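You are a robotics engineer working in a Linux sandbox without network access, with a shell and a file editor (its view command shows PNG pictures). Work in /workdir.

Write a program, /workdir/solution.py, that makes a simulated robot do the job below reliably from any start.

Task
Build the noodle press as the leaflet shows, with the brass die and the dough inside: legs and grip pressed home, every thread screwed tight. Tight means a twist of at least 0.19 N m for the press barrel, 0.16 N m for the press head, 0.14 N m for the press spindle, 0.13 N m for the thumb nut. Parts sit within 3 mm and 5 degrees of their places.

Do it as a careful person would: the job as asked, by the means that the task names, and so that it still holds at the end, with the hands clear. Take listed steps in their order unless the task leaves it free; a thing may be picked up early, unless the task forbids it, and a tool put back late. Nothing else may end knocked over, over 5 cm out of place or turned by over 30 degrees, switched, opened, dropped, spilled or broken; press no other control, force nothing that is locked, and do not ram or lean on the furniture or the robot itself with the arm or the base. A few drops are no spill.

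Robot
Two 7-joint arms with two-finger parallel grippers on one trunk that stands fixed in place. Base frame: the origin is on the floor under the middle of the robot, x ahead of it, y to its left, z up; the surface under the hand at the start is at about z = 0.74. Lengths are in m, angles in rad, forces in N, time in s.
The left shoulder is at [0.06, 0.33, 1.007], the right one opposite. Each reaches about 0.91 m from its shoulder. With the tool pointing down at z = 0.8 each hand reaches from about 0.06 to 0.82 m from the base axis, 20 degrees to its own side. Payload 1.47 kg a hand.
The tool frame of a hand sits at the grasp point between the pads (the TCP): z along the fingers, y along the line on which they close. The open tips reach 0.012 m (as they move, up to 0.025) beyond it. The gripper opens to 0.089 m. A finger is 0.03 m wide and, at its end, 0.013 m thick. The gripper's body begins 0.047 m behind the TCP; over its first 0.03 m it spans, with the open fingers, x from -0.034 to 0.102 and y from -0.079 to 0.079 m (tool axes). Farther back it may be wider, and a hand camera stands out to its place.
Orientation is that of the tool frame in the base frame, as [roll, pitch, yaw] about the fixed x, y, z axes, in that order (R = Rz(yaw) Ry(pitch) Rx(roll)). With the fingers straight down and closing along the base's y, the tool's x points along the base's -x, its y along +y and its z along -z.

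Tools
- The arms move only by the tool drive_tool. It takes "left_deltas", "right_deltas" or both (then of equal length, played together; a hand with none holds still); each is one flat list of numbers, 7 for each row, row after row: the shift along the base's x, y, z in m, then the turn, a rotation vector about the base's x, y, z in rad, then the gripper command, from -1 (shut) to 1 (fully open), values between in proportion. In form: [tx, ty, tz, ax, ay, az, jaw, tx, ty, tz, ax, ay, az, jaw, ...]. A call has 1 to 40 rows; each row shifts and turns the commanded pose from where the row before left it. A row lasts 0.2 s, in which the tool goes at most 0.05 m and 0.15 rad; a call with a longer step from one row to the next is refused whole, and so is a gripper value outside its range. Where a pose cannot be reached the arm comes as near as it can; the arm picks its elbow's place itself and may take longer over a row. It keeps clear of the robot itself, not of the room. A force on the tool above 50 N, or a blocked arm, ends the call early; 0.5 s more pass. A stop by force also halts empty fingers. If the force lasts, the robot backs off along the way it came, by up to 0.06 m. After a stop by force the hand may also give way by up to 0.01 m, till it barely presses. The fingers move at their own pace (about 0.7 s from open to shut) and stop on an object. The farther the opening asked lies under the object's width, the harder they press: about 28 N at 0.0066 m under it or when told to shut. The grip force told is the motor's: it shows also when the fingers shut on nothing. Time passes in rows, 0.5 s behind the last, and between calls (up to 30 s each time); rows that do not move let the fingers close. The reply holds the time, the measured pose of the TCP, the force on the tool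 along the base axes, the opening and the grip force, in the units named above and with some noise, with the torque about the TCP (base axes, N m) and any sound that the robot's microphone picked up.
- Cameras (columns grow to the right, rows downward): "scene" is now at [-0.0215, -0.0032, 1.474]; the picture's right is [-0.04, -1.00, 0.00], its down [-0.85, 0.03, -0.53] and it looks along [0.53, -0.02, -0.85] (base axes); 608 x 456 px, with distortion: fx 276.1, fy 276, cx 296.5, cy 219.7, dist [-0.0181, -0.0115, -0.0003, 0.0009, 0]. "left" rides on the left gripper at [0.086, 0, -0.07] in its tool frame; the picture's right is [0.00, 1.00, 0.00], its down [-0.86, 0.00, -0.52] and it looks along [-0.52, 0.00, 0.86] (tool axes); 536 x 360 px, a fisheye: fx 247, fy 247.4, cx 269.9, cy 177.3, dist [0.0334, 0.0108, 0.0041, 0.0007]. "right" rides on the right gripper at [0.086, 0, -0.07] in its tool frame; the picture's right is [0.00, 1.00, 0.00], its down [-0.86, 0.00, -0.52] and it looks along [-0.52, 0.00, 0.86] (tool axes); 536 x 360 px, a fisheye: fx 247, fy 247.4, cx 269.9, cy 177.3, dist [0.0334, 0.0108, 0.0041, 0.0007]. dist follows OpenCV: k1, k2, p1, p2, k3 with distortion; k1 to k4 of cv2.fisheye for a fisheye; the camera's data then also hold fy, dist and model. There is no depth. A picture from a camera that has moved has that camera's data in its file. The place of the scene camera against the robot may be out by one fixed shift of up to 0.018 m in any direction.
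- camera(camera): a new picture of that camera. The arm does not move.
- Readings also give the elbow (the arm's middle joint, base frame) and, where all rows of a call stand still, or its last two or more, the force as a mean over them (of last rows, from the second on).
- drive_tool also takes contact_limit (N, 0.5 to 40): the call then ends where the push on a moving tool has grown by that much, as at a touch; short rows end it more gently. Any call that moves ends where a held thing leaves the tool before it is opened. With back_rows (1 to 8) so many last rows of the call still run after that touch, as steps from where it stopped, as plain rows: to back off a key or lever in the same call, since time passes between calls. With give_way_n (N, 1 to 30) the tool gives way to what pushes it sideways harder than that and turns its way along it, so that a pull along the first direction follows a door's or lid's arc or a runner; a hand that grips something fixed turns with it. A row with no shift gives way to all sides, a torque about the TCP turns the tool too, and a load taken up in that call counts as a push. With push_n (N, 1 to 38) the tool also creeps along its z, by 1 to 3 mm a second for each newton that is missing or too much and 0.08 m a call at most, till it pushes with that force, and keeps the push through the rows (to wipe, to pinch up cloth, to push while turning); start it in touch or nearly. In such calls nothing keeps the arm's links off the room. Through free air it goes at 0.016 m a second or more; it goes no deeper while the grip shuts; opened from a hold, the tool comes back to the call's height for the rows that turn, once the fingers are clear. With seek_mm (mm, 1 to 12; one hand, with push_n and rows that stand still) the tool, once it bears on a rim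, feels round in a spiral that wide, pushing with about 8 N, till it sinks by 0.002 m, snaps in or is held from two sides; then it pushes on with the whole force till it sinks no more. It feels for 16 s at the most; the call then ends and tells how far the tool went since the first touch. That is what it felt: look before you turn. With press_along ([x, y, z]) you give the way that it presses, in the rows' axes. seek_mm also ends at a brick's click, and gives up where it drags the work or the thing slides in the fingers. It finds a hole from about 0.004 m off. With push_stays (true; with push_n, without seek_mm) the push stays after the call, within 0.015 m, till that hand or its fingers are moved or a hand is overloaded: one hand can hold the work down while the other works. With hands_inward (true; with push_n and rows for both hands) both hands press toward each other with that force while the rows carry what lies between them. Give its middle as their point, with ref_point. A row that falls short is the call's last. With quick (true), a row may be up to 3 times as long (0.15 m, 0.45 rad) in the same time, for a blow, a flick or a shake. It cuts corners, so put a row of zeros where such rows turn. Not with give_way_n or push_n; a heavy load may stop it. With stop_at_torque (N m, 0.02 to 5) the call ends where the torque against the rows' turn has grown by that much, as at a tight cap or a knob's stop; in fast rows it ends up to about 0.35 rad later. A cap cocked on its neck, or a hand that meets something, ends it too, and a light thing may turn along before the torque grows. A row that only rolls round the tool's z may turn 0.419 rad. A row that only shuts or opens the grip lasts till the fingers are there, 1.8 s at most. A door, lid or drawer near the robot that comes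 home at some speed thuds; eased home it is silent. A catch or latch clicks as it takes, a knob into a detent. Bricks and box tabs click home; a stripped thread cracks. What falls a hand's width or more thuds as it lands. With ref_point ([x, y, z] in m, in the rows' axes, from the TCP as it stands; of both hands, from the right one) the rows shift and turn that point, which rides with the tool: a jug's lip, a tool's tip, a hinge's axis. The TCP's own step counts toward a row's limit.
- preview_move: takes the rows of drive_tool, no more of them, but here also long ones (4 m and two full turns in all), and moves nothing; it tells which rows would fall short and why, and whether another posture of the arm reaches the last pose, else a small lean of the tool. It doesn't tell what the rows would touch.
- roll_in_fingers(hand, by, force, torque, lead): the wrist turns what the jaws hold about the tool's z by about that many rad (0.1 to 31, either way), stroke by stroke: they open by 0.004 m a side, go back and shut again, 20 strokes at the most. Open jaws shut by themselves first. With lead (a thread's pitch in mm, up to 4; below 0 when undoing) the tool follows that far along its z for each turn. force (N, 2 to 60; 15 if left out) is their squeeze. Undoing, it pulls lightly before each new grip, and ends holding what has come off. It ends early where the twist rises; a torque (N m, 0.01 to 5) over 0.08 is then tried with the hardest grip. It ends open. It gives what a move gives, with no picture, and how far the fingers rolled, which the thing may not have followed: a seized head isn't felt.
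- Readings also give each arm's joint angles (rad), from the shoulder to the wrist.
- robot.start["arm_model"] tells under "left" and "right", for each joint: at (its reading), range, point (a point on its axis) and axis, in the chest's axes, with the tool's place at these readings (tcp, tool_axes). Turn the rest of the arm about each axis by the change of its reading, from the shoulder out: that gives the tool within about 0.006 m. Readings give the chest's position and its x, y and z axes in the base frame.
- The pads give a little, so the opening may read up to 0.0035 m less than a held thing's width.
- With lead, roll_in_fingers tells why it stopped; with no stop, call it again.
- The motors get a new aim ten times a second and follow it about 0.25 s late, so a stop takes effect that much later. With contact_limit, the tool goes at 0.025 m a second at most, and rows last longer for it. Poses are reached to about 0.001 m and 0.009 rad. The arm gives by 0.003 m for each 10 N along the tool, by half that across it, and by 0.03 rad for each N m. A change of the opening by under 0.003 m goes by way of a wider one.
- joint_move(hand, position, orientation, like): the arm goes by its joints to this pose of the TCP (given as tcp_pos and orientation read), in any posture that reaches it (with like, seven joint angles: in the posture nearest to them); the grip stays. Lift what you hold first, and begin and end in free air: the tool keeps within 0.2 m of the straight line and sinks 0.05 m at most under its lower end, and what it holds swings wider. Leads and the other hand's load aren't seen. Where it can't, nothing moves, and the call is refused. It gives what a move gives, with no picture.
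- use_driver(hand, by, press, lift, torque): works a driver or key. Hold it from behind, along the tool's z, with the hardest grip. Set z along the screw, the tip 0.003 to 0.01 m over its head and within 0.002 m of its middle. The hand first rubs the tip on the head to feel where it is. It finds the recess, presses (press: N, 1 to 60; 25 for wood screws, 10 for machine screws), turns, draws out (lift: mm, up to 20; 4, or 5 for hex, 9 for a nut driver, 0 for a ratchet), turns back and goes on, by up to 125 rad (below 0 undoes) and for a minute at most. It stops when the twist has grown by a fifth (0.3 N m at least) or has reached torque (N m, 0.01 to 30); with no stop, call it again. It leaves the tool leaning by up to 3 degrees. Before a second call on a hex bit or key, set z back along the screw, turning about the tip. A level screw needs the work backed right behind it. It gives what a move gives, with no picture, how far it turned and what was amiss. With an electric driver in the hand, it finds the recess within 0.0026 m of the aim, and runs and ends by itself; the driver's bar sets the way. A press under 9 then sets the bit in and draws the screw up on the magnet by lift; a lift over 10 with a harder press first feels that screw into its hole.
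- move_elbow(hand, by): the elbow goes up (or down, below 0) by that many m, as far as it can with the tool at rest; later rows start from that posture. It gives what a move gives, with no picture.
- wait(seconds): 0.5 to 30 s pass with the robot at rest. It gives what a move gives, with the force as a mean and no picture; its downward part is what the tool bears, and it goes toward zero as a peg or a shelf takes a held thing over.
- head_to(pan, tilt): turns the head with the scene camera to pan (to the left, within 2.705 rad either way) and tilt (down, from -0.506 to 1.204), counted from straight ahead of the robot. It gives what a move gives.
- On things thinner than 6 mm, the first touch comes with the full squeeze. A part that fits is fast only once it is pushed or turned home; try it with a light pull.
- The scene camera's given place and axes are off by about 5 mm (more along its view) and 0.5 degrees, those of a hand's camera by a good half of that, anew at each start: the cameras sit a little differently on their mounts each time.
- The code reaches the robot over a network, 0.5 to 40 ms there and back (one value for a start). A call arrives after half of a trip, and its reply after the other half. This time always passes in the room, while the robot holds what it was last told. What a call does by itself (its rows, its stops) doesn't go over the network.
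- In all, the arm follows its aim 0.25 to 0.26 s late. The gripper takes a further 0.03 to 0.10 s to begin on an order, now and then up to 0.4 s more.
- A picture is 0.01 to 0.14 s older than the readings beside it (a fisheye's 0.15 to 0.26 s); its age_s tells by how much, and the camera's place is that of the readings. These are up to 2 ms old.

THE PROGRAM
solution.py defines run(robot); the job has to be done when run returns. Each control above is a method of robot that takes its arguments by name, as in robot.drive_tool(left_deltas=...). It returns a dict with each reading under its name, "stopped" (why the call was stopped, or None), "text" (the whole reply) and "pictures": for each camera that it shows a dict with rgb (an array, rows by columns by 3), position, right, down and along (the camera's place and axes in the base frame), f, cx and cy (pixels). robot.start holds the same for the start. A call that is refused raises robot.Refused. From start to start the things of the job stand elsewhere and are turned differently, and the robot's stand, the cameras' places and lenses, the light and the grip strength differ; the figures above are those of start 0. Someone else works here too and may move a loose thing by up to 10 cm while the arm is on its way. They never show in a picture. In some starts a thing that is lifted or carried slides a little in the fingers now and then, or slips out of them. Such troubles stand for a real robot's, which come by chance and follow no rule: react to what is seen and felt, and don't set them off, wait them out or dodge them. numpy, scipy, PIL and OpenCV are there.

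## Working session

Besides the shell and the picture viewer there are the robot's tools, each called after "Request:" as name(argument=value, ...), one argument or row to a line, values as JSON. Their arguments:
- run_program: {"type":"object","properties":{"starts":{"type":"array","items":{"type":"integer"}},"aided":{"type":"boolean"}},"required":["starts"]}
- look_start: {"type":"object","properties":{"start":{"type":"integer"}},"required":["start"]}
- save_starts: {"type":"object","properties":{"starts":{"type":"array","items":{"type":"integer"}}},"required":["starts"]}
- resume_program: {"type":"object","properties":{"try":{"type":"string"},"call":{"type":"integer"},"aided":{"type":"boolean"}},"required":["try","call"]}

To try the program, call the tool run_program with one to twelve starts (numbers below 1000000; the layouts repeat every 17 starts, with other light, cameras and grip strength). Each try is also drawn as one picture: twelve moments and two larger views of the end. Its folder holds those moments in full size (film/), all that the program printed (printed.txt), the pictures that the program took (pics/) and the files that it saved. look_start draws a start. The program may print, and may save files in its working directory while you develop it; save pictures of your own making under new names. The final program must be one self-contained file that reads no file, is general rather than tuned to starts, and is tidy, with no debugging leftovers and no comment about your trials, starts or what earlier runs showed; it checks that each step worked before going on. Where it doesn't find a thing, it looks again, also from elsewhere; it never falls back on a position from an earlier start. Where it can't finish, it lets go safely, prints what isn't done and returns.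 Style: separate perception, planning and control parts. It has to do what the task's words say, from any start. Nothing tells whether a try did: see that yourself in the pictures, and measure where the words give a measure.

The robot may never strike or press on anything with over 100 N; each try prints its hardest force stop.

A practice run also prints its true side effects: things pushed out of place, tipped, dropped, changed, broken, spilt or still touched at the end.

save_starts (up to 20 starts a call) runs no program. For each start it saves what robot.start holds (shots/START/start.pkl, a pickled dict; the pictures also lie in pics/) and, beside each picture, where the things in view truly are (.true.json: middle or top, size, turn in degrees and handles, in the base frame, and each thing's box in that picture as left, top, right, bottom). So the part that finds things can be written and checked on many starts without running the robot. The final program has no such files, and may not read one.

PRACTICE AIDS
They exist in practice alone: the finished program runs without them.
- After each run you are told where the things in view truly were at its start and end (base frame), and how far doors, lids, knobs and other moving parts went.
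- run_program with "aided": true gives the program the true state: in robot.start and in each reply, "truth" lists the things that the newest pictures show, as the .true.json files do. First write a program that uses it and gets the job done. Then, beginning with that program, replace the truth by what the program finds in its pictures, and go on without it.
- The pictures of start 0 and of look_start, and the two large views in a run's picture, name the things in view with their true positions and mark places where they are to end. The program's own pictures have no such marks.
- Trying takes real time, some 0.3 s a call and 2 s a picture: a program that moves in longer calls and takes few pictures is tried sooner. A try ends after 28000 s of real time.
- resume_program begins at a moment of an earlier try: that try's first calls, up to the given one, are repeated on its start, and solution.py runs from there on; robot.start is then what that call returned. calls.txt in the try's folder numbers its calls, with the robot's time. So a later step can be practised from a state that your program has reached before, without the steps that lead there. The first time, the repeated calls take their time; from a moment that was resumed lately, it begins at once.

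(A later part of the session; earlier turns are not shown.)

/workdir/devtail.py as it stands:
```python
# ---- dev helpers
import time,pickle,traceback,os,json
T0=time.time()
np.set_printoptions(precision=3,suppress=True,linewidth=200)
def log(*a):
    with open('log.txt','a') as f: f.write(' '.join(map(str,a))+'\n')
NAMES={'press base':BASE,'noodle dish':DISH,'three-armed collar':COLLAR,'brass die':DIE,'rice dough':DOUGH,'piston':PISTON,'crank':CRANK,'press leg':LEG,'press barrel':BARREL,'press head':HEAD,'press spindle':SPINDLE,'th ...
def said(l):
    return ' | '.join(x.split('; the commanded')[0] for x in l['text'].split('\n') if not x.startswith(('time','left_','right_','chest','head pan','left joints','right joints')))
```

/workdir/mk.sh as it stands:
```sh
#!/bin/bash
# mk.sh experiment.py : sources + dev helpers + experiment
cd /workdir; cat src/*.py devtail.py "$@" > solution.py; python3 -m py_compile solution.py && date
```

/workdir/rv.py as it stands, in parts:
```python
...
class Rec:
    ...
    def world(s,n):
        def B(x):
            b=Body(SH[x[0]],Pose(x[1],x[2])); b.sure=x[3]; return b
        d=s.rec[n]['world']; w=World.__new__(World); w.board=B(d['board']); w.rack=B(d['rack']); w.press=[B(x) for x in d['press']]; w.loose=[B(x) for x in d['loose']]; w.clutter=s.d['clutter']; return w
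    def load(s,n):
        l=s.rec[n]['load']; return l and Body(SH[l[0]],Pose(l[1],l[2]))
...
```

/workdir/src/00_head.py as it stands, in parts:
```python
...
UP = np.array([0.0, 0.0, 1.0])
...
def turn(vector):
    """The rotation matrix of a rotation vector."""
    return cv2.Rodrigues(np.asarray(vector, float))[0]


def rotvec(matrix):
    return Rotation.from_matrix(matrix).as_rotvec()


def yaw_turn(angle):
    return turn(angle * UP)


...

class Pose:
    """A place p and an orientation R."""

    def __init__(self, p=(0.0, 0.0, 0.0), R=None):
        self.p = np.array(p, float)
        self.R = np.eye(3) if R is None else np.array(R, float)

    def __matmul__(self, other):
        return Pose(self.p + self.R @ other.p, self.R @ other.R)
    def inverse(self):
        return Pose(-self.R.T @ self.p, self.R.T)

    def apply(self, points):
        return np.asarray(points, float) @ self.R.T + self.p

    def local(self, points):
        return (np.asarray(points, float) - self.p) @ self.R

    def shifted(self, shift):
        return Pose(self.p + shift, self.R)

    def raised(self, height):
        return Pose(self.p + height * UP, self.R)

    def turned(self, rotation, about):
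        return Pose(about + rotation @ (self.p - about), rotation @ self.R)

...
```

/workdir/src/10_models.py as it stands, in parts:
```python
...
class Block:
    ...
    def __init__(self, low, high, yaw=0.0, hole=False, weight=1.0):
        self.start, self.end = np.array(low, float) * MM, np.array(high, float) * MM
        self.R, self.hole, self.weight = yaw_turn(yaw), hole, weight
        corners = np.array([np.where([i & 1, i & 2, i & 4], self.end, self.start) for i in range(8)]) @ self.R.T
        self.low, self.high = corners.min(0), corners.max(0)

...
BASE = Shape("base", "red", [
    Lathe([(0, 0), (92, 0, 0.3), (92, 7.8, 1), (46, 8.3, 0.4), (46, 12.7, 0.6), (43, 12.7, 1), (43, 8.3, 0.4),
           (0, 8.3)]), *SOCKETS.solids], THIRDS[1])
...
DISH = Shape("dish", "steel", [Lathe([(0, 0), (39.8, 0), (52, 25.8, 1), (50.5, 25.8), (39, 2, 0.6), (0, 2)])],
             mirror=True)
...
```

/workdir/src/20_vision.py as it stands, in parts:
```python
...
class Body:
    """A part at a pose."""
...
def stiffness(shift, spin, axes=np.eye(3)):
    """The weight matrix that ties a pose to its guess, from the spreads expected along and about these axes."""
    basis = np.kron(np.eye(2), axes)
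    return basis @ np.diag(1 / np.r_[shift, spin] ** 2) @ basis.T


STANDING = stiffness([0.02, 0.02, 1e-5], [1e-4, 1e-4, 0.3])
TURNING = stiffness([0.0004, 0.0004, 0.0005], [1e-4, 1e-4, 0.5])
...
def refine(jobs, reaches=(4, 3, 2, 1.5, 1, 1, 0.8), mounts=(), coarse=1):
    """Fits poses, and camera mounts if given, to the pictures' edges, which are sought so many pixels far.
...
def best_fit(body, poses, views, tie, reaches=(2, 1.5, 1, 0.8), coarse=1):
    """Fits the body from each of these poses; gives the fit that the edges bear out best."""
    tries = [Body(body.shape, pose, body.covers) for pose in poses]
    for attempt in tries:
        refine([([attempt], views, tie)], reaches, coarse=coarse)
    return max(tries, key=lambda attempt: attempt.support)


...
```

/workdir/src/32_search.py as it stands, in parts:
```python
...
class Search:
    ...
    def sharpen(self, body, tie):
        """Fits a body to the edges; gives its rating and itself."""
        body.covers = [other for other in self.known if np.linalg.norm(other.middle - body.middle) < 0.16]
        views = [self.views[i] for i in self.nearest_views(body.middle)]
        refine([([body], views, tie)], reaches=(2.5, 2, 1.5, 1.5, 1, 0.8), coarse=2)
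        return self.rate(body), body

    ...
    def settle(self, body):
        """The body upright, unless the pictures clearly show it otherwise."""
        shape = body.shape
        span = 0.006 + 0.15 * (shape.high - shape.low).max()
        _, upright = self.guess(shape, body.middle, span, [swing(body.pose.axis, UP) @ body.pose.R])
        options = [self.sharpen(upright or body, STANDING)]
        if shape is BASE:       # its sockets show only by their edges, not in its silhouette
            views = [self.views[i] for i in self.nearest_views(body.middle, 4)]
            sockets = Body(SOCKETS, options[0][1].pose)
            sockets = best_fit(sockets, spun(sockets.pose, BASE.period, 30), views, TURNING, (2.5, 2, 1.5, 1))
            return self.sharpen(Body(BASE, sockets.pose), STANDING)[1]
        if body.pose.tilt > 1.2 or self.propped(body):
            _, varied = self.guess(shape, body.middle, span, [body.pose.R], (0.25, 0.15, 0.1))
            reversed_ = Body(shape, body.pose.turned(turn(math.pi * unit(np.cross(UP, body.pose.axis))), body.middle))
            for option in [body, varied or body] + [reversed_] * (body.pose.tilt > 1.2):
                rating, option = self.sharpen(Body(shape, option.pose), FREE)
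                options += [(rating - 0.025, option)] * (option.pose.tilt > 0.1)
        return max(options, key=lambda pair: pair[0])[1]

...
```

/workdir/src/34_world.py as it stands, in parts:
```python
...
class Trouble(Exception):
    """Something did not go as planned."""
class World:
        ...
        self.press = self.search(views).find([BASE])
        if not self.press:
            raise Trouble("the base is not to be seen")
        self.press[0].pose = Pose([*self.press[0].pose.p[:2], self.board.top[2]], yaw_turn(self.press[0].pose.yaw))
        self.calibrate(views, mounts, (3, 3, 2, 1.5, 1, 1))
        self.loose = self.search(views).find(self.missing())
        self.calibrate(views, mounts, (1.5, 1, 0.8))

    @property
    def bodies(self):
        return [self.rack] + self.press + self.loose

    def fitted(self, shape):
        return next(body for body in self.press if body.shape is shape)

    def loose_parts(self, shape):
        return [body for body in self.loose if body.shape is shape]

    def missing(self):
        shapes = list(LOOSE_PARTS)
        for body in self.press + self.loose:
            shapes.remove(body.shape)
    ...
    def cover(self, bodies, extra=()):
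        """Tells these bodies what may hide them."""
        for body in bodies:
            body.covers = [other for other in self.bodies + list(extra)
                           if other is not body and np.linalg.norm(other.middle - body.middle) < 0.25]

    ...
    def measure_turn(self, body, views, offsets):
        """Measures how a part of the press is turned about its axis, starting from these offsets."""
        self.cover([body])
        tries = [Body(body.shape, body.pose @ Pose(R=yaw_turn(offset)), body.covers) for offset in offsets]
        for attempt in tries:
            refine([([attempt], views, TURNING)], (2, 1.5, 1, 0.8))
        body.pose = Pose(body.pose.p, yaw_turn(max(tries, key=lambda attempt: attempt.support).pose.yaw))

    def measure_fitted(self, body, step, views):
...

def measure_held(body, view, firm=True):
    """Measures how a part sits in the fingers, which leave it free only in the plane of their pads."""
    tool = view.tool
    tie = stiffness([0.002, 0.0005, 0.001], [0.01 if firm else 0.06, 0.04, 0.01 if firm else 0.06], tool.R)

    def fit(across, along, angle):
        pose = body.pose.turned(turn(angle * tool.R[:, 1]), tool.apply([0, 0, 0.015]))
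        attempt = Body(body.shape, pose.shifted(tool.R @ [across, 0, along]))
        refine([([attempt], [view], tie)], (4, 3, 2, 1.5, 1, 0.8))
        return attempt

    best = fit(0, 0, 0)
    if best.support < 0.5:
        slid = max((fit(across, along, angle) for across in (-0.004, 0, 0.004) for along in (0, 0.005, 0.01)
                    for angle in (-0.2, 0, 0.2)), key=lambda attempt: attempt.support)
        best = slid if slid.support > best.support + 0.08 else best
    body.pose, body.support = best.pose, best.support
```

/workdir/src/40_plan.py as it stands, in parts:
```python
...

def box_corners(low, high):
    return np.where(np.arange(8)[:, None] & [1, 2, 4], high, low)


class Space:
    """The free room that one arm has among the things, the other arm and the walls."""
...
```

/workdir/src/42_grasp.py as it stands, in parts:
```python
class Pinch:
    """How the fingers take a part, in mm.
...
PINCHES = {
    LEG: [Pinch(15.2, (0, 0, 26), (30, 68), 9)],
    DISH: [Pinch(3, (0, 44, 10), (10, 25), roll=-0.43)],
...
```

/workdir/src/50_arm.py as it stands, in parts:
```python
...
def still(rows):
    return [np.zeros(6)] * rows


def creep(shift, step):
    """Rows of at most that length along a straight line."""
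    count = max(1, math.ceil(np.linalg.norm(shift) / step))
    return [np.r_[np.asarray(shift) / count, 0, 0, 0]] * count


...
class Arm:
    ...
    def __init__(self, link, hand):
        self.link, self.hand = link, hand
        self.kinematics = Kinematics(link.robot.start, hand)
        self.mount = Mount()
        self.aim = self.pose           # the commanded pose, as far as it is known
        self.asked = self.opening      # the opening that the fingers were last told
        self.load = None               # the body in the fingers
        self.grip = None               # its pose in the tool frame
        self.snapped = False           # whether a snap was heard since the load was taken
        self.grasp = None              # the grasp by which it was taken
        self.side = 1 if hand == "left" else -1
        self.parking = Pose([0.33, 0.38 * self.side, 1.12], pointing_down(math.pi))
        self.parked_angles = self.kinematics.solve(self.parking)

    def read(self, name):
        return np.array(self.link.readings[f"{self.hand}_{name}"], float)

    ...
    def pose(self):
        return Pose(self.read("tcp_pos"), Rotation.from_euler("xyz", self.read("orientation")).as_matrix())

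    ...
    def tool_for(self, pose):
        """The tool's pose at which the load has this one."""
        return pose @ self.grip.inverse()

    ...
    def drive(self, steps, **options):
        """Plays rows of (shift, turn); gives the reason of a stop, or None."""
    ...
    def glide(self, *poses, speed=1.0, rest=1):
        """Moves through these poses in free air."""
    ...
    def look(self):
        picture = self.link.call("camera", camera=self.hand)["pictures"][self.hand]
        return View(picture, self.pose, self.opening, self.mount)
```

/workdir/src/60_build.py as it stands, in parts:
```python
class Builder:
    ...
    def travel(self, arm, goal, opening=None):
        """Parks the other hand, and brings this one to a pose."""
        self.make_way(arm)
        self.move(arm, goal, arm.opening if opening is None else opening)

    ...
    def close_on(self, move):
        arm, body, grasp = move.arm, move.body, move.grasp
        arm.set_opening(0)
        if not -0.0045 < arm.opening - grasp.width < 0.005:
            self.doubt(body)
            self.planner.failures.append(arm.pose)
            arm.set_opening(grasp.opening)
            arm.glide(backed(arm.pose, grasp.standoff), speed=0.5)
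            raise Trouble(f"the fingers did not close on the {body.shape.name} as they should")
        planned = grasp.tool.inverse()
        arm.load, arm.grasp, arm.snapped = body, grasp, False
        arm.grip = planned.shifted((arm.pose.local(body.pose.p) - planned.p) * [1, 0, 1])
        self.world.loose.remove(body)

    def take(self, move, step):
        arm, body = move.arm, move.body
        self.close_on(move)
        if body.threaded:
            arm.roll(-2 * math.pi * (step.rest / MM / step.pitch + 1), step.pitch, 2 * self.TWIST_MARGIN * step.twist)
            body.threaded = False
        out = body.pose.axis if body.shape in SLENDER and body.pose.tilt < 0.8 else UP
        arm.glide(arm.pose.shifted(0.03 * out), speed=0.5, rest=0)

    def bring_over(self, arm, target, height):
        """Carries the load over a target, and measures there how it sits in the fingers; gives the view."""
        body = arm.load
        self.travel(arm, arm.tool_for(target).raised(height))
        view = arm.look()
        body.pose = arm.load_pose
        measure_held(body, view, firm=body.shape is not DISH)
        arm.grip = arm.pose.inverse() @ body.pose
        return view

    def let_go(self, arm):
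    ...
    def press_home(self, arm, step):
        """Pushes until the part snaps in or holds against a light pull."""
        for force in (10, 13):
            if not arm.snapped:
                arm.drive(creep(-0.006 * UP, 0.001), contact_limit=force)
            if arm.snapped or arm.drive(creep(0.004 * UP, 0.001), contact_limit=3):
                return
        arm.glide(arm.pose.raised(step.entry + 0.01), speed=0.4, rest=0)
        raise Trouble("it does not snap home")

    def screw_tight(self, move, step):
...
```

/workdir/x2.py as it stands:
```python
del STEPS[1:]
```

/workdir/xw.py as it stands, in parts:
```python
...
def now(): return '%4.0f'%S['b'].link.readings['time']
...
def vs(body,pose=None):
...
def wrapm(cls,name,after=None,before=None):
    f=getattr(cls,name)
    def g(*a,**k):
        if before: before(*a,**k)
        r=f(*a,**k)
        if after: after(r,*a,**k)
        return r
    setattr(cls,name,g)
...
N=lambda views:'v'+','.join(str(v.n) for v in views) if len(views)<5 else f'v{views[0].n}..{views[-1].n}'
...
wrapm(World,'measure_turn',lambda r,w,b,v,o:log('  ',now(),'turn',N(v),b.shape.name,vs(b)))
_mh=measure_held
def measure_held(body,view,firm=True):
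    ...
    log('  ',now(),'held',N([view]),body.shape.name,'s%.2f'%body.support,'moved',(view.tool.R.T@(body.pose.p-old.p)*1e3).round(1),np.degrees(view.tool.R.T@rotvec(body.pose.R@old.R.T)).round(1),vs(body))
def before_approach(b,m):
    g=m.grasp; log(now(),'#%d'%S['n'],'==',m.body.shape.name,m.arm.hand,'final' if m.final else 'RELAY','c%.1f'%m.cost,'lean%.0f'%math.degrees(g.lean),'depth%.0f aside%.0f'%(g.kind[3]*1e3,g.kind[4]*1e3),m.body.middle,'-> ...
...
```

```bash
cd /workdir; python3 - <<'E'
import re
def sub(f,a,b):
    s=open(f).read(); assert s.count(a)==1,(f,a,s.count(a)); open(f,'w').write(s.replace(a,b))
sub('src/32_search.py','''            return self.sharpen(Body(BASE, sockets.pose), STANDING)[1]''','''            return self.sharpen(Body(BASE, Pose(options[0][1].pose.p, yaw_turn(sockets.pose.yaw))), STANDING)[1]''')
s=open('src/34_world.py').read()
i=s.index('def measure_held')
s=s[:i]+'''class Hold:
    """How a part sits in the fingers, which leave it free only in the plane of their pads.

    One view tells that less well than the grasp did, but it does tell a change: so each look is held against a first one.
    """

    def __init__(self, shape, grip):
        self.shape, self.grip = shape, grip     # the part's pose in the tool frame
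        self.taken = self.first = grip          # that pose as it was taken, and as it looked then
        self.support = 0.0

    def _seen(self, view, covers=()):
        tool, play = view.tool, 0.06 if self.shape is DISH else 0.01
        tie = stiffness([0.001, 0.0005, 0.002], [play, 0.04, play], tool.R)

        def start(across, along, angle):
            return tool @ self.taken.turned(turn([0, angle, 0]), np.array([0, 0, 0.015])).shifted([across, 0, along])

        body, reaches = Body(self.shape, tool, covers), (4, 3, 2, 1.5, 1, 0.8)
        best = best_fit(body, [start(0, 0, 0)], [view], tie, reaches)
        if best.support < max(0.5, 0.8 * self.support):
            starts = itertools.starmap(start, itertools.product((-0.004, 0, 0.004), (0, 0.005, 0.01), (-0.2, 0, 0.2)))
            slid = best_fit(body, starts, [view], tie, reaches)
            best = slid if slid.support > best.support + 0.08 else best
        return tool.inverse() @ best.pose, best.support

    def note(self, view, covers):
        """Takes the first look, before the part is lifted."""
        self.first, self.support = self._seen(view, covers)

    def update(self, view):
        grip = self._seen(view)[0] @ self.first.inverse() @ self.taken
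        corners = box_corners(self.shape.low, self.shape.high)
        slid = np.linalg.norm(grip.apply(corners) - self.taken.apply(corners), axis=1).max() > 0.0012
        self.grip = grip if slid else self.taken
'''
open('src/34_world.py','w').write(s)
sub('src/34_world.py','''        tries = [Body(body.shape, body.pose @ Pose(R=yaw_turn(offset)), body.covers) for offset in offsets]
        for attempt in tries:
            refine([([attempt], views, TURNING)], (2, 1.5, 1, 0.8))
        body.pose = Pose(body.pose.p, yaw_turn(max(tries, key=lambda attempt: attempt.support).pose.yaw))
''','''        seen = best_fit(body, [body.pose @ Pose(R=yaw_turn(offset)) for offset in offsets], views, TURNING)
        body.pose = Pose(body.pose.p, yaw_turn(seen.pose.yaw))
''')
# box helpers move to the head
s=open('src/40_plan.py').read()
blk='''def box_corners(low, high):
    return np.where(np.arange(8)[:, None] & [1, 2, 4], high, low)


'''
assert blk in s; open('src/40_plan.py','w').write(s.replace(blk,''))
sub('src/00_head.py','class Pose:',blk+'class Pose:')
sub('src/10_models.py','''corners = np.array([np.where([i & 1, i & 2, i & 4], self.end, self.start) for i in range(8)]) @ self.R.T''','''corners = box_corners(self.start, self.end) @ self.R.T''')
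sub('src/50_arm.py','''        self.grip = None               # its pose in the tool frame
''','''        self.hold = None               # how it sits there
''')
sub('src/50_arm.py','''    @property
    def load_pose(self):''','''    @property
    def grip(self):
        return self.hold.grip

    @property
    def load_pose(self):''')
sub('src/60_build.py','''        arm.grip = planned.shifted((arm.pose.local(body.pose.p) - planned.p) * [1, 0, 1])
        self.world.loose.remove(body)
''','''        arm.hold = Hold(body.shape, planned.shifted((arm.pose.local(body.pose.p) - planned.p) * [1, 0, 1]))
        self.world.loose.remove(body)
''')
sub('src/60_build.py','''        self.close_on(move)
        if body.threaded:''','''        self.close_on(move)
        if body.pose.tilt < 0.02:
            self.world.cover([body])
            arm.hold.note(arm.look(), body.covers)
        if body.threaded:''')
sub('src/60_build.py','''        body = arm.load
        self.travel(arm, arm.tool_for(target).raised(height))
        view = arm.look()
        body.pose = arm.load_pose
        measure_held(body, view, firm=body.shape is not DISH)
        arm.grip = arm.pose.inverse() @ body.pose
        return view
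''','''        self.travel(arm, arm.tool_for(target).raised(height))
        view = arm.look()
        arm.hold.update(view)
        arm.load.pose = arm.load_pose
        return view
''')
sub('src/60_build.py','''        """Pushes until the part snaps in or holds against a light pull."""
        for force in (10, 13):
            if not arm.snapped:
                arm.drive(creep(-0.006 * UP, 0.001), contact_limit=force)
            if arm.snapped or arm.drive(creep(0.004 * UP, 0.001), contact_limit=3):
                return
        arm.glide(arm.pose.raised(step.entry + 0.01), speed=0.4, rest=0)
        raise Trouble("it does not snap home")
''','''        """Pushes until the part is heard to snap in; failing that, it must hold against a light pull."""
        for force in (10, 13, 16):
            if not arm.snapped:
                arm.drive(still(4), push_n=force, press_along=[0, 0, -1])
        if not arm.snapped:
            arm.drive(creep(0.006 * UP, 0.002))
            if not arm.drive(creep((step.entry + 0.005) * UP, 0.002), contact_limit=3):
                raise Trouble("it does not snap home")
''')
sub('src/42_grasp.py','Pinch(15.2, (0, 0, 26)','Pinch(17, (0, 0, 26)')
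s=open('xw.py').read()
i=s.index('_mh=measure_held'); j=s.index('def before_approach')
s=s[:i]+'''def dpose(a,b): return '%s %s'%(((a.p-b.p)*1e3).round(1),np.degrees(rotvec(a.R@b.R.T)).round(1))
wrapm(Hold,'_seen',lambda r,h,v,c=():S.update(seen=r))
wrapm(Hold,'note',lambda r,h,v,c:log('  ',now(),'note',N([v]),'s%.2f'%h.support,dpose(h.first,h.taken),vs(Body(h.shape,v.tool@h.taken))))
wrapm(Hold,'update',lambda r,h,v:log('  ',now(),'held',N([v]),'s%.2f'%S['seen'][1],dpose(S['seen'][0],h.first),'nom',vs(Body(h.shape,v.tool@h.taken)),*(('SLID',vs(Body(h.shape,v.tool@h.grip))) if h.grip is not h.taken else ())))
'''+s[j:]
open('xw.py','w').write(s)
E
grep -n "grip\b" mock.py | head; ./mk.sh xw.py x2.py
```

```text
7:NAMES={'press base':BASE,'noodle dish':DISH,'three-armed collar':COLLAR,'brass die':DIE,'rice dough':DOUGH,'piston':PISTON,'crank':CRANK,'press leg':LEG,'press barrel':BARREL,'press head':HEAD,'press spindle':SPINDLE,'thumb nut':NUT,'wooden grip':GRIP,'steel die':STEEL_DIE}
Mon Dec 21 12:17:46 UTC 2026
```

Request:
run_program(
  starts=[16],
  aided=true,
)

```text
start 16: the program ran to its end; ended at 117 s after 53 calls; force stops 0; side effects: none; picture: runs/022_start16/film.png
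truly, at the start (base frame, m): press base middle [0.48, 0.07, 0.763], turned -90.0 degrees; noodle dish middle [0.484, 0.424, 0.763], turned -36.0 degrees; three-armed collar middle [0.423, 0.244, 0.758], turned -177.0 degrees; brass die middle [0.524, -0.341, 0.759], turned 33.0 degrees; rice dough middle [0.383, -0.347, 0.77], turned 54.0 degrees; piston middle [0.477, -0.222, 0.764], turned -86.0 degrees; crank middle [0.651, 0.057, 0.764], turned -35.0 degrees; press leg middle [0.63, 0.45, 0.81], turned -90.0 degrees; press leg middle [0.63, 0.38, 0.81], turned -90.0 degrees; press leg middle [0.63, 0.31, 0.81], turned -90.0 degrees; press barrel middle [0.566, -0.111, 0.787], turned 59.0 degrees; press head middle [0.604, -0.211, 0.767], turned -82.0 degrees; press spindle middle [0.66, 0.184, 0.796], turned -95.0 degrees; thumb nut middle [0.65, -0.025, 0.758], turned -28.0 degrees; wooden grip middle [0.384, -0.193, 0.766], turned -47.0 degrees; steel die middle [0.475, -0.085, 0.759], turned -90.0 degrees
truly, at the end (base frame, m): press base middle [0.48, 0.07, 0.763], turned -90.0 degrees; noodle dish middle [0.484, 0.424, 0.763], turned -36.0 degrees; three-armed collar middle [0.423, 0.244, 0.758], turned -177.0 degrees; brass die middle [0.524, -0.341, 0.759], turned 33.0 degrees; rice dough middle [0.383, -0.347, 0.77], turned 54.0 degrees; piston middle [0.477, -0.222, 0.764], turned -86.0 degrees; crank middle [0.651, 0.057, 0.764], turned -35.0 degrees; press leg middle [0.63, 0.45, 0.81], turned -90.0 degrees; press leg middle [0.63, 0.38, 0.81], turned -90.0 degrees; press leg middle [0.552, 0.07, 0.807], turned -75.0 degrees; press barrel middle [0.566, -0.111, 0.787], turned 59.0 degrees; press head middle [0.604, -0.211, 0.767], turned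 -82.0 degrees; press spindle middle [0.66, 0.184, 0.796], turned -95.0 degrees; thumb nut middle [0.65, -0.025, 0.758], turned -28.0 degrees; wooden grip middle [0.384, -0.193, 0.766], turned -47.0 degrees
The noodle press is built.
```

```bash
cd /workdir; cat runs/022_start16/log.txt
```

```text
     42 FIND v0..11 ['base'] -> 1
        base r0.74 [0.481 0.071 0.763] sure err[ 1.3  0.7 -0.4] tilt 0/0 dyaw -0.0
     42 FIND v0..11 15 -> 15
        dish r0.47 [0.485 0.423 0.763]  err[ 0.7 -0.7 -0.1] tilt 0/0
        dough r0.55 [ 0.382 -0.347  0.77 ]  err[-0.6  0.4 -0. ] tilt 0/0
  42 #26 == leg left final c-1.2 lean0 depth0 aside0 [0.63 0.31 0.81] -> [0.552 0.071 0.762] real 108
     81 confirm v12 leg True r0.63 err[-0.9  1.1 -0.4] tilt 0/0
        86 #33 drive l {'contact_limit': 4} p [0.6284, 0.3112, 0.815] F [-0.6, 0.7, -0.5] w 0.0347 
     87 closed w17.2 grip [-0.5  0.  -0.9]
     87 note v13 s0.61 [ 1.1 -0.  -2.5] [ 0.4 -1.1 -0. ] err[-0.6  0.6 -1.4] tilt 0/0
     92 held v14 s0.72 [ 0.4 -0.1  0.2] [-0.2 -0.   0. ] nom err[-0.7  0.6 -0.5] tilt 0/0
     92 press v14 True s0.56 err[-1.   0.3 -0.4] tilt 0/0 dyaw 0.3
        96 #40 drive l {'give_way_n': 2, 'contact_limit': 5} p [0.551, 0.0707, 0.8116] F [0.2, 0.2, -1.9] w 0.0172 heard: snap | stopped in row 12 (left hand): touch
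     99 press v15 True s0.59 err[-0.6  0.  -0.4] tilt 0/0 dyaw -0.3
     99 fitted v15 leg s0.75 shown 95 dz4.6 tilt1 err[ 1.9 -0.9  4.2] tilt 1/0
    111 press v15,16,17,18 True s0.62 err[-0.4  0.  -0.3] tilt 0/0 dyaw -0.1
    111 fitted v15,16,17,18 leg s0.67 shown 305 dz0.6 tilt0 err[0.2 0.1 0.3] tilt 0/0
 117 !! The noodle press is built.
END  117 real 206
```

```bash
cd /workdir; sed -i 's/^IN_PLACE = .*/IN_PLACE = stiffness([0.00015, 0.00015, 0.004], [0.02, 0.02, 0.1])/' src/34_world.py; ./mk.sh xw.py
```

```text
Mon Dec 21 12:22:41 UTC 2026
```

Request:
run_program(
  starts=[16,0,2,3,4,7],
  aided=true,
)

```text
start 16: the program ran to its end; ended at 1363 s after 477 calls; force stops 0; side effects: none; picture: runs/023_start16/film.png
truly, at the start (base frame, m): press base middle [0.48, 0.07, 0.763], turned -90.0 degrees; noodle dish middle [0.484, 0.424, 0.763], turned -36.0 degrees; three-armed collar middle [0.423, 0.244, 0.758], turned -177.0 degrees; brass die middle [0.524, -0.341, 0.759], turned 33.0 degrees; rice dough middle [0.383, -0.347, 0.77], turned 54.0 degrees; piston middle [0.477, -0.222, 0.764], turned -86.0 degrees; crank middle [0.651, 0.057, 0.764], turned -35.0 degrees; press leg middle [0.63, 0.45, 0.81], turned -90.0 degrees; press leg middle [0.63, 0.38, 0.81], turned -90.0 degrees; press leg middle [0.63, 0.31, 0.81], turned -90.0 degrees; press barrel middle [0.566, -0.111, 0.787], turned 59.0 degrees; press head middle [0.604, -0.211, 0.767], turned -82.0 degrees; press spindle middle [0.66, 0.184, 0.796], turned -95.0 degrees; thumb nut middle [0.65, -0.025, 0.758], turned -28.0 degrees; wooden grip middle [0.384, -0.193, 0.766], turned -47.0 degrees; steel die middle [0.475, -0.085, 0.759], turned -90.0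 degrees
truly, at the end (base frame, m): press base middle [0.48, 0.07, 0.763], turned -90.0 degrees; noodle dish middle [0.475, 0.069, 0.775], turned -64.0 degrees; three-armed collar middle [0.471, 0.054, 0.845], turned 150.0 degrees; crank middle [0.453, 0.081, 1.003], turned 157.0 degrees; press leg middle [0.444, 0.008, 0.807], turned -149.0 degrees; press leg middle [0.444, 0.132, 0.807], turned -165.0 degrees; press leg middle [0.552, 0.07, 0.807], turned -75.0 degrees; press barrel middle [0.48, 0.069, 0.882], turned 74.0 degrees; press head middle [0.48, 0.069, 0.927], turned -58.0 degrees; press spindle middle [0.48, 0.069, 0.963], turned -112.0 degrees; thumb nut middle [0.48, 0.069, 1.007], turned -90.0 degrees; wooden grip middle [0.423, 0.093, 1.016], turned -25.0 degrees
Fitting the grip: it is not to be seen in its place.
Fitting the grip: there is no free way.
Fitting the grip: there is no free way.
Fitting the grip: the base is not to be seen.
Fitting the grip: the base is not to be seen.
Fitting the grip: the base is not to be seen.
Stopping: the grip could not be fitted.
Not fitted: grip

start 0: the program ran to its end; ended at 1075 s after 326 calls; force stops 0; side effects: none; picture: runs/023_start0/film.png
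truly, at the start (base frame, m): press base middle [0.43, -0.03, 0.763], turned -90.0 degrees; noodle dish middle [0.312, 0.286, 0.763], turned -1.0 degrees; three-armed collar middle [0.463, 0.157, 0.758], turned 93.0 degrees; brass die middle [0.591, -0.306, 0.759], turned -39.0 degrees; rice dough middle [0.495, -0.4, 0.77], turned -112.0 degrees; piston middle [0.375, -0.45, 0.764], turned -5.0 degrees; crank middle [0.279, -0.14, 0.763], turned 146.0 degrees; press leg middle [0.58, 0.35, 0.81], turned -90.0 degrees; press leg middle [0.58, 0.28, 0.81], turned -90.0 degrees; press leg middle [0.58, 0.21, 0.81], turned -90.0 degrees; press barrel middle [0.344, -0.327, 0.787], turned -111.0 degrees; press head middle [0.589, -0.43, 0.767], turned -44.0 degrees; press spindle middle [0.302, 0.076, 0.796], turned 145.0 degrees; thumb nut middle [0.508, -0.228, 0.758], turned -71.0 degrees; wooden grip middle [0.269, -0.346, 0.757], turned 94.0 degrees; steel die middle [0.425, -0.185, 0.759], turned -90.0 degrees
truly, at the end (base frame, m): press base middle [0.43, -0.03, 0.763], turned -90.0 degrees; noodle dish middle [0.429, -0.03, 0.773], turned -92.0 degrees; three-armed collar middle [0.422, -0.014, 0.845], turned 30.0 degrees; crank middle [0.409, -0.011, 1.003], turned 139.0 degrees; press leg middle [0.394, 0.033, 0.807], turned 179.0 degrees; press leg middle [0.394, -0.092, 0.807], turned -140.0 degrees; press leg middle [0.502, -0.03, 0.807], turned -90.0 degrees; press barrel middle [0.431, -0.03, 0.882], turned -66.0 degrees; press head middle [0.431, -0.03, 0.927], turned -1.0 degrees; press spindle middle [0.431, -0.03, 0.963], turned 140.0 degrees; thumb nut middle [0.431, -0.03, 1.007], turned -80.0 degrees; wooden grip middle [0.384, 0.011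, 1.016], turned -172.0 degrees; orange t-shirt middle [0.389, 0.562, 0.778]; steel die middle [0.425, -0.185, 0.759], turned -90.0 degrees; blue plastic basin middle [0.495, 0.557, 0.765], turned -90.0 degrees
The noodle press is built.

start 2: the program ran to its end; ended at 2888 s after 1210 calls; force stops 0; side effects: none; picture: runs/023_start2/film.png
truly, at the start (base frame, m): press base middle [0.426, 0.1, 0.763], turned 180.0 degrees; noodle dish middle [0.332, 0.482, 0.763], turned 35.0 degrees; three-armed collar middle [0.441, 0.311, 0.758], turned -75.0 degrees; brass die middle [0.381, -0.136, 0.759], turned 144.0 degrees; rice dough middle [0.596, -0.303, 0.77], turned -139.0 degrees; piston middle [0.559, -0.22, 0.764], turned -21.0 degrees; crank middle [0.288, 0.204, 0.764], turned 101.0 degrees; press leg middle [0.573, 0.501, 0.81], turned -89.0 degrees; press leg middle [0.573, 0.431, 0.81], turned -89.0 degrees; press leg middle [0.574, 0.361, 0.81], turned -89.0 degrees; press barrel middle [0.425, -0.293, 0.787], turned 162.0 degrees; press head middle [0.554, -0.132, 0.767], turned -54.0 degrees; press spindle middle [0.567, 0.141, 0.796], turned -120.0 degrees; thumb nut middle [0.265, -0.077, 0.752], turned 95.0 degrees; wooden grip middle [0.626, -0.188, 0.766], turned 139.0 degrees; wooden block middle [0.574, 0.396, 0.765], turned -89.0 degrees
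truly, at the end (base frame, m): press base middle [0.426, 0.1, 0.763], turned 180.0 degrees; noodle dish middle [0.332, 0.482, 0.763], turned 35.0 degrees; three-armed collar middle [0.441, 0.311, 0.758], turned -75.0 degrees; brass die middle [0.381, -0.136, 0.759], turned 144.0 degrees; rice dough middle [0.596, -0.303, 0.77], turned -139.0 degrees; piston middle [0.559, -0.22, 0.764], turned -21.0 degrees; crank middle [0.288, 0.204, 0.764], turned 101.0 degrees; press leg middle [0.363, 0.137, 0.807], turned -165.0 degrees; press leg middle [0.488, 0.136, 0.807], turned -135.0 degrees; press leg middle [0.425, 0.028, 0.807], turned 180.0 degrees; press barrel middle [0.425, -0.293, 0.787], turned 162.0 degrees; press head middle [0.554, -0.132, 0.767], turned -54.0 degrees; press spindle middle [0.567, 0.141, 0.796], turned -120.0 degrees; thumb nut middle [0.265, -0.077, 0.752], turned 95.0 degrees; wooden grip middle [0.626, -0.188, 0.766], turned 139.0 degrees; wooden block middle [0.574, 0.396, 0.765], turned -89.0 degrees
Fitting the dish: the dish does not stay where it was seen.
Fitting the dish: the dish does not stay where it was seen.
Fitting the dish: the dish does not stay where it was seen.
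Fitting the dish: the dish does not stay where it was seen.
Fitting the dish: no hand can bring the dish to its place.
Fitting the dish: no hand can bring the dish to its place.
Stopping: the dish could not be fitted.
Not fitted: dish, collar, brass die, barrel, dough, piston, head, spindle, crank, thumb nut, grip

start 3: the program ran to its end; ended at 708 s after 299 calls; force stops 0; side effects: none; picture: runs/023_start3/film.png
truly, at the start (base frame, m): press base middle [0.38, 0.02, 0.763], turned -90.0 degrees; noodle dish middle [0.353, 0.394, 0.763], turned 77.0 degrees; three-armed collar middle [0.396, 0.219, 0.758], turned -162.0 degrees; brass die middle [0.421, -0.27, 0.759], turned 38.0 degrees; rice dough middle [0.412, -0.34, 0.77], turned -105.0 degrees; piston middle [0.319, -0.408, 0.764], turned 147.0 degrees; crank middle [0.271, -0.315, 0.764], turned -26.0 degrees; press leg middle [0.53, 0.4, 0.81], turned -90.0 degrees; press leg middle [0.53, 0.33, 0.81], turned -90.0 degrees; press leg middle [0.53, 0.26, 0.81], turned -90.0 degrees; press barrel middle [0.538, 0.037, 0.787], turned 166.0 degrees; press head middle [0.516, -0.271, 0.767], turned -23.0 degrees; press spindle middle [0.616, 0.325, 0.786], turned -81.0 degrees; thumb nut middle [0.297, -0.236, 0.758], turned 39.0 degrees; wooden grip middle [0.449, -0.43, 0.75], turned 167.0 degrees; wooden block middle [0.53, 0.295, 0.765], turned -90.0 degrees
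truly, at the end (base frame, m): press base middle [0.38, 0.02, 0.763], turned -90.0 degrees; noodle dish middle [0.38, 0.022, 0.773], turned -44.0 degrees; three-armed collar middle [0.371, 0.005, 0.845], turned 151.0 degrees; rice dough middle [0.379, 0.02, 0.872], turned -51.0 degrees; piston middle [0.319, -0.408, 0.764], turned 147.0 degrees; crank middle [0.271, -0.315, 0.764], turned -26.0 degrees; press leg middle [0.344, -0.042, 0.807], turned -165.0 degrees; press leg middle [0.344, 0.083, 0.807], turned 179.0 degrees; press leg middle [0.452, 0.02, 0.807], turned -90.0 degrees; press barrel middle [0.38, 0.02, 0.882], turned 18.0 degrees; press head middle [0.516, -0.271, 0.767], turned -23.0 degrees; press spindle middle [0.616, 0.325, 0.786], turned -81.0 degrees; thumb nut middle [0.297, -0.236, 0.758], turned 39.0 degrees; wooden grip middle [0.449, -0.43, 0.75], turned 167.0 degrees; orange t-shirt middle [0.338, 0.612, 0.778]; wooden block middle [0.53, 0.295, 0.765], turned -90.0 degrees
Fitting the dough: it does not sit down in its place.
Fitting the dough: no hand can bring the dough to its place.
Fitting the dough: no hand can bring the dough to its place.
Fitting the dough: no hand can bring the dough to its place.
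Stopping: the dough is not to be seen.
Not fitted: dough, piston, head, spindle, crank, thumb nut, grip

start 4: the program ran to its end; ended at 1796 s after 777 calls; force stops 0; side effects: none; picture: runs/023_start4/film.png
truly, at the start (base frame, m): press base middle [0.48, 0.02, 0.763], turned -90.0 degrees; noodle dish middle [0.389, 0.368, 0.763], turned -78.0 degrees; three-armed collar middle [0.448, 0.21, 0.758], turned -90.0 degrees; brass die middle [0.651, -0.248, 0.759], turned -127.0 degrees; rice dough middle [0.365, -0.406, 0.77], turned -106.0 degrees; piston middle [0.324, -0.343, 0.761], turned 173.0 degrees; crank middle [0.348, -0.021, 0.764], turned 103.0 degrees; press leg middle [0.63, 0.4, 0.81], turned -90.0 degrees; press leg middle [0.63, 0.33, 0.81], turned -90.0 degrees; press leg middle [0.63, 0.26, 0.81], turned -90.0 degrees; press barrel middle [0.318, -0.215, 0.784], turned -4.0 degrees; press head middle [0.546, -0.35, 0.767], turned -180.0 degrees; press spindle middle [0.313, 0.276, 0.786], turned -168.0 degrees; thumb nut middle [0.604, -0.438, 0.748], turned -168.0 degrees; wooden grip middle [0.456, -0.396, 0.766], turned -77.0 degrees; steel die middle [0.475, -0.135, 0.759], turned -90.0 degrees
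truly, at the end (base frame, m): press base middle [0.48, 0.02, 0.763], turned -90.0 degrees; noodle dish middle [0.478, 0.019, 0.773], turned -166.0 degrees; three-armed collar middle [0.499, 0.019, 0.845], turned -90.0 degrees; crank middle [0.348, -0.021, 0.764], turned 103.0 degrees; press leg middle [0.444, -0.042, 0.807], turned -135.0 degrees; press leg middle [0.444, 0.082, 0.807], turned -76.0 degrees; press leg middle [0.552, 0.02, 0.807], turned -75.0 degrees; press barrel middle [0.481, 0.02, 0.882], turned -3.0 degrees; press head middle [0.481, 0.02, 0.927], turned -134.0 degrees; press spindle middle [0.313, 0.276, 0.786], turned -168.0 degrees; thumb nut middle [0.604, -0.438, 0.748], turned -168.0 degrees; wooden grip middle [0.456, -0.396, 0.766], turned -77.0 degrees; orange t-shirt middle [0.439, 0.612, 0.778]
Fitting the spindle: the spindle does not stay where it was seen.
Fitting the spindle: the base is not to be seen.
Fitting the spindle: the base is not to be seen.
Fitting the spindle: the base is not to be seen.
Fitting the spindle: the base is not to be seen.
Fitting the spindle: the base is not to be seen.
Stopping: the spindle could not be fitted.
Not fitted: spindle, crank, thumb nut, grip

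start 7: the program ran to its end; ended at 978 s after 299 calls; force stops 0; side effects: none; picture: runs/023_start7/film.png
truly, at the start (base frame, m): press base middle [0.348, 0.007, 0.763], turned -179.0 degrees; noodle dish middle [0.34, 0.392, 0.763], turned -73.0 degrees; three-armed collar middle [0.378, 0.219, 0.758], turned 147.0 degrees; brass die middle [0.521, -0.372, 0.759], turned -66.0 degrees; rice dough middle [0.294, -0.255, 0.77], turned 87.0 degrees; piston middle [0.486, -0.175, 0.764], turned -77.0 degrees; crank middle [0.312, -0.152, 0.764], turned 94.0 degrees; press leg middle [0.53, 0.4, 0.81], turned -90.0 degrees; press leg middle [0.53, 0.33, 0.81], turned -90.0 degrees; press leg middle [0.53, 0.26, 0.81], turned -90.0 degrees; press barrel middle [0.551, -0.017, 0.787], turned 152.0 degrees; press head middle [0.294, -0.399, 0.767], turned -135.0 degrees; press spindle middle [0.594, 0.082, 0.786], turned 178.0 degrees; thumb nut middle [0.434, -0.3, 0.758], turned 42.0 degrees; wooden grip middle [0.492, -0.433, 0.757], turned 97.0 degrees; steel die middle [0.375, -0.135, 0.759], turned -90.0 degrees
truly, at the end (base frame, m): press base middle [0.348, 0.007, 0.763], turned -179.0 degrees; noodle dish middle [0.347, 0.006, 0.773], turned -163.0 degrees; three-armed collar middle [0.333, 0.016, 0.845], turned 61.0 degrees; crank middle [0.323, 0.019, 1.003], turned 154.0 degrees; press leg middle [0.41, 0.044, 0.807], turned -150.0 degrees; press leg middle [0.349, -0.065, 0.807], turned 166.0 degrees; press leg middle [0.286, 0.042, 0.807], turned -104.0 degrees; press barrel middle [0.349, 0.007, 0.882], turned 20.0 degrees; press head middle [0.349, 0.007, 0.927], turned -72.0 degrees; press spindle middle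 [0.349, 0.007, 0.963], turned 156.0 degrees; thumb nut middle [0.349, 0.007, 1.007], turned 64.0 degrees; wooden grip middle [0.293, 0.034, 1.016], turned -109.0 degrees; orange t-shirt middle [0.338, 0.612, 0.778]; wooden block middle [0.53, 0.295, 0.765], turned -90.0 degrees; steel die middle [0.375, -0.135, 0.759], turned -90.0 degrees; blue plastic basin middle [0.445, 0.607, 0.765], turned -90.0 degrees
The noodle press is built.
```

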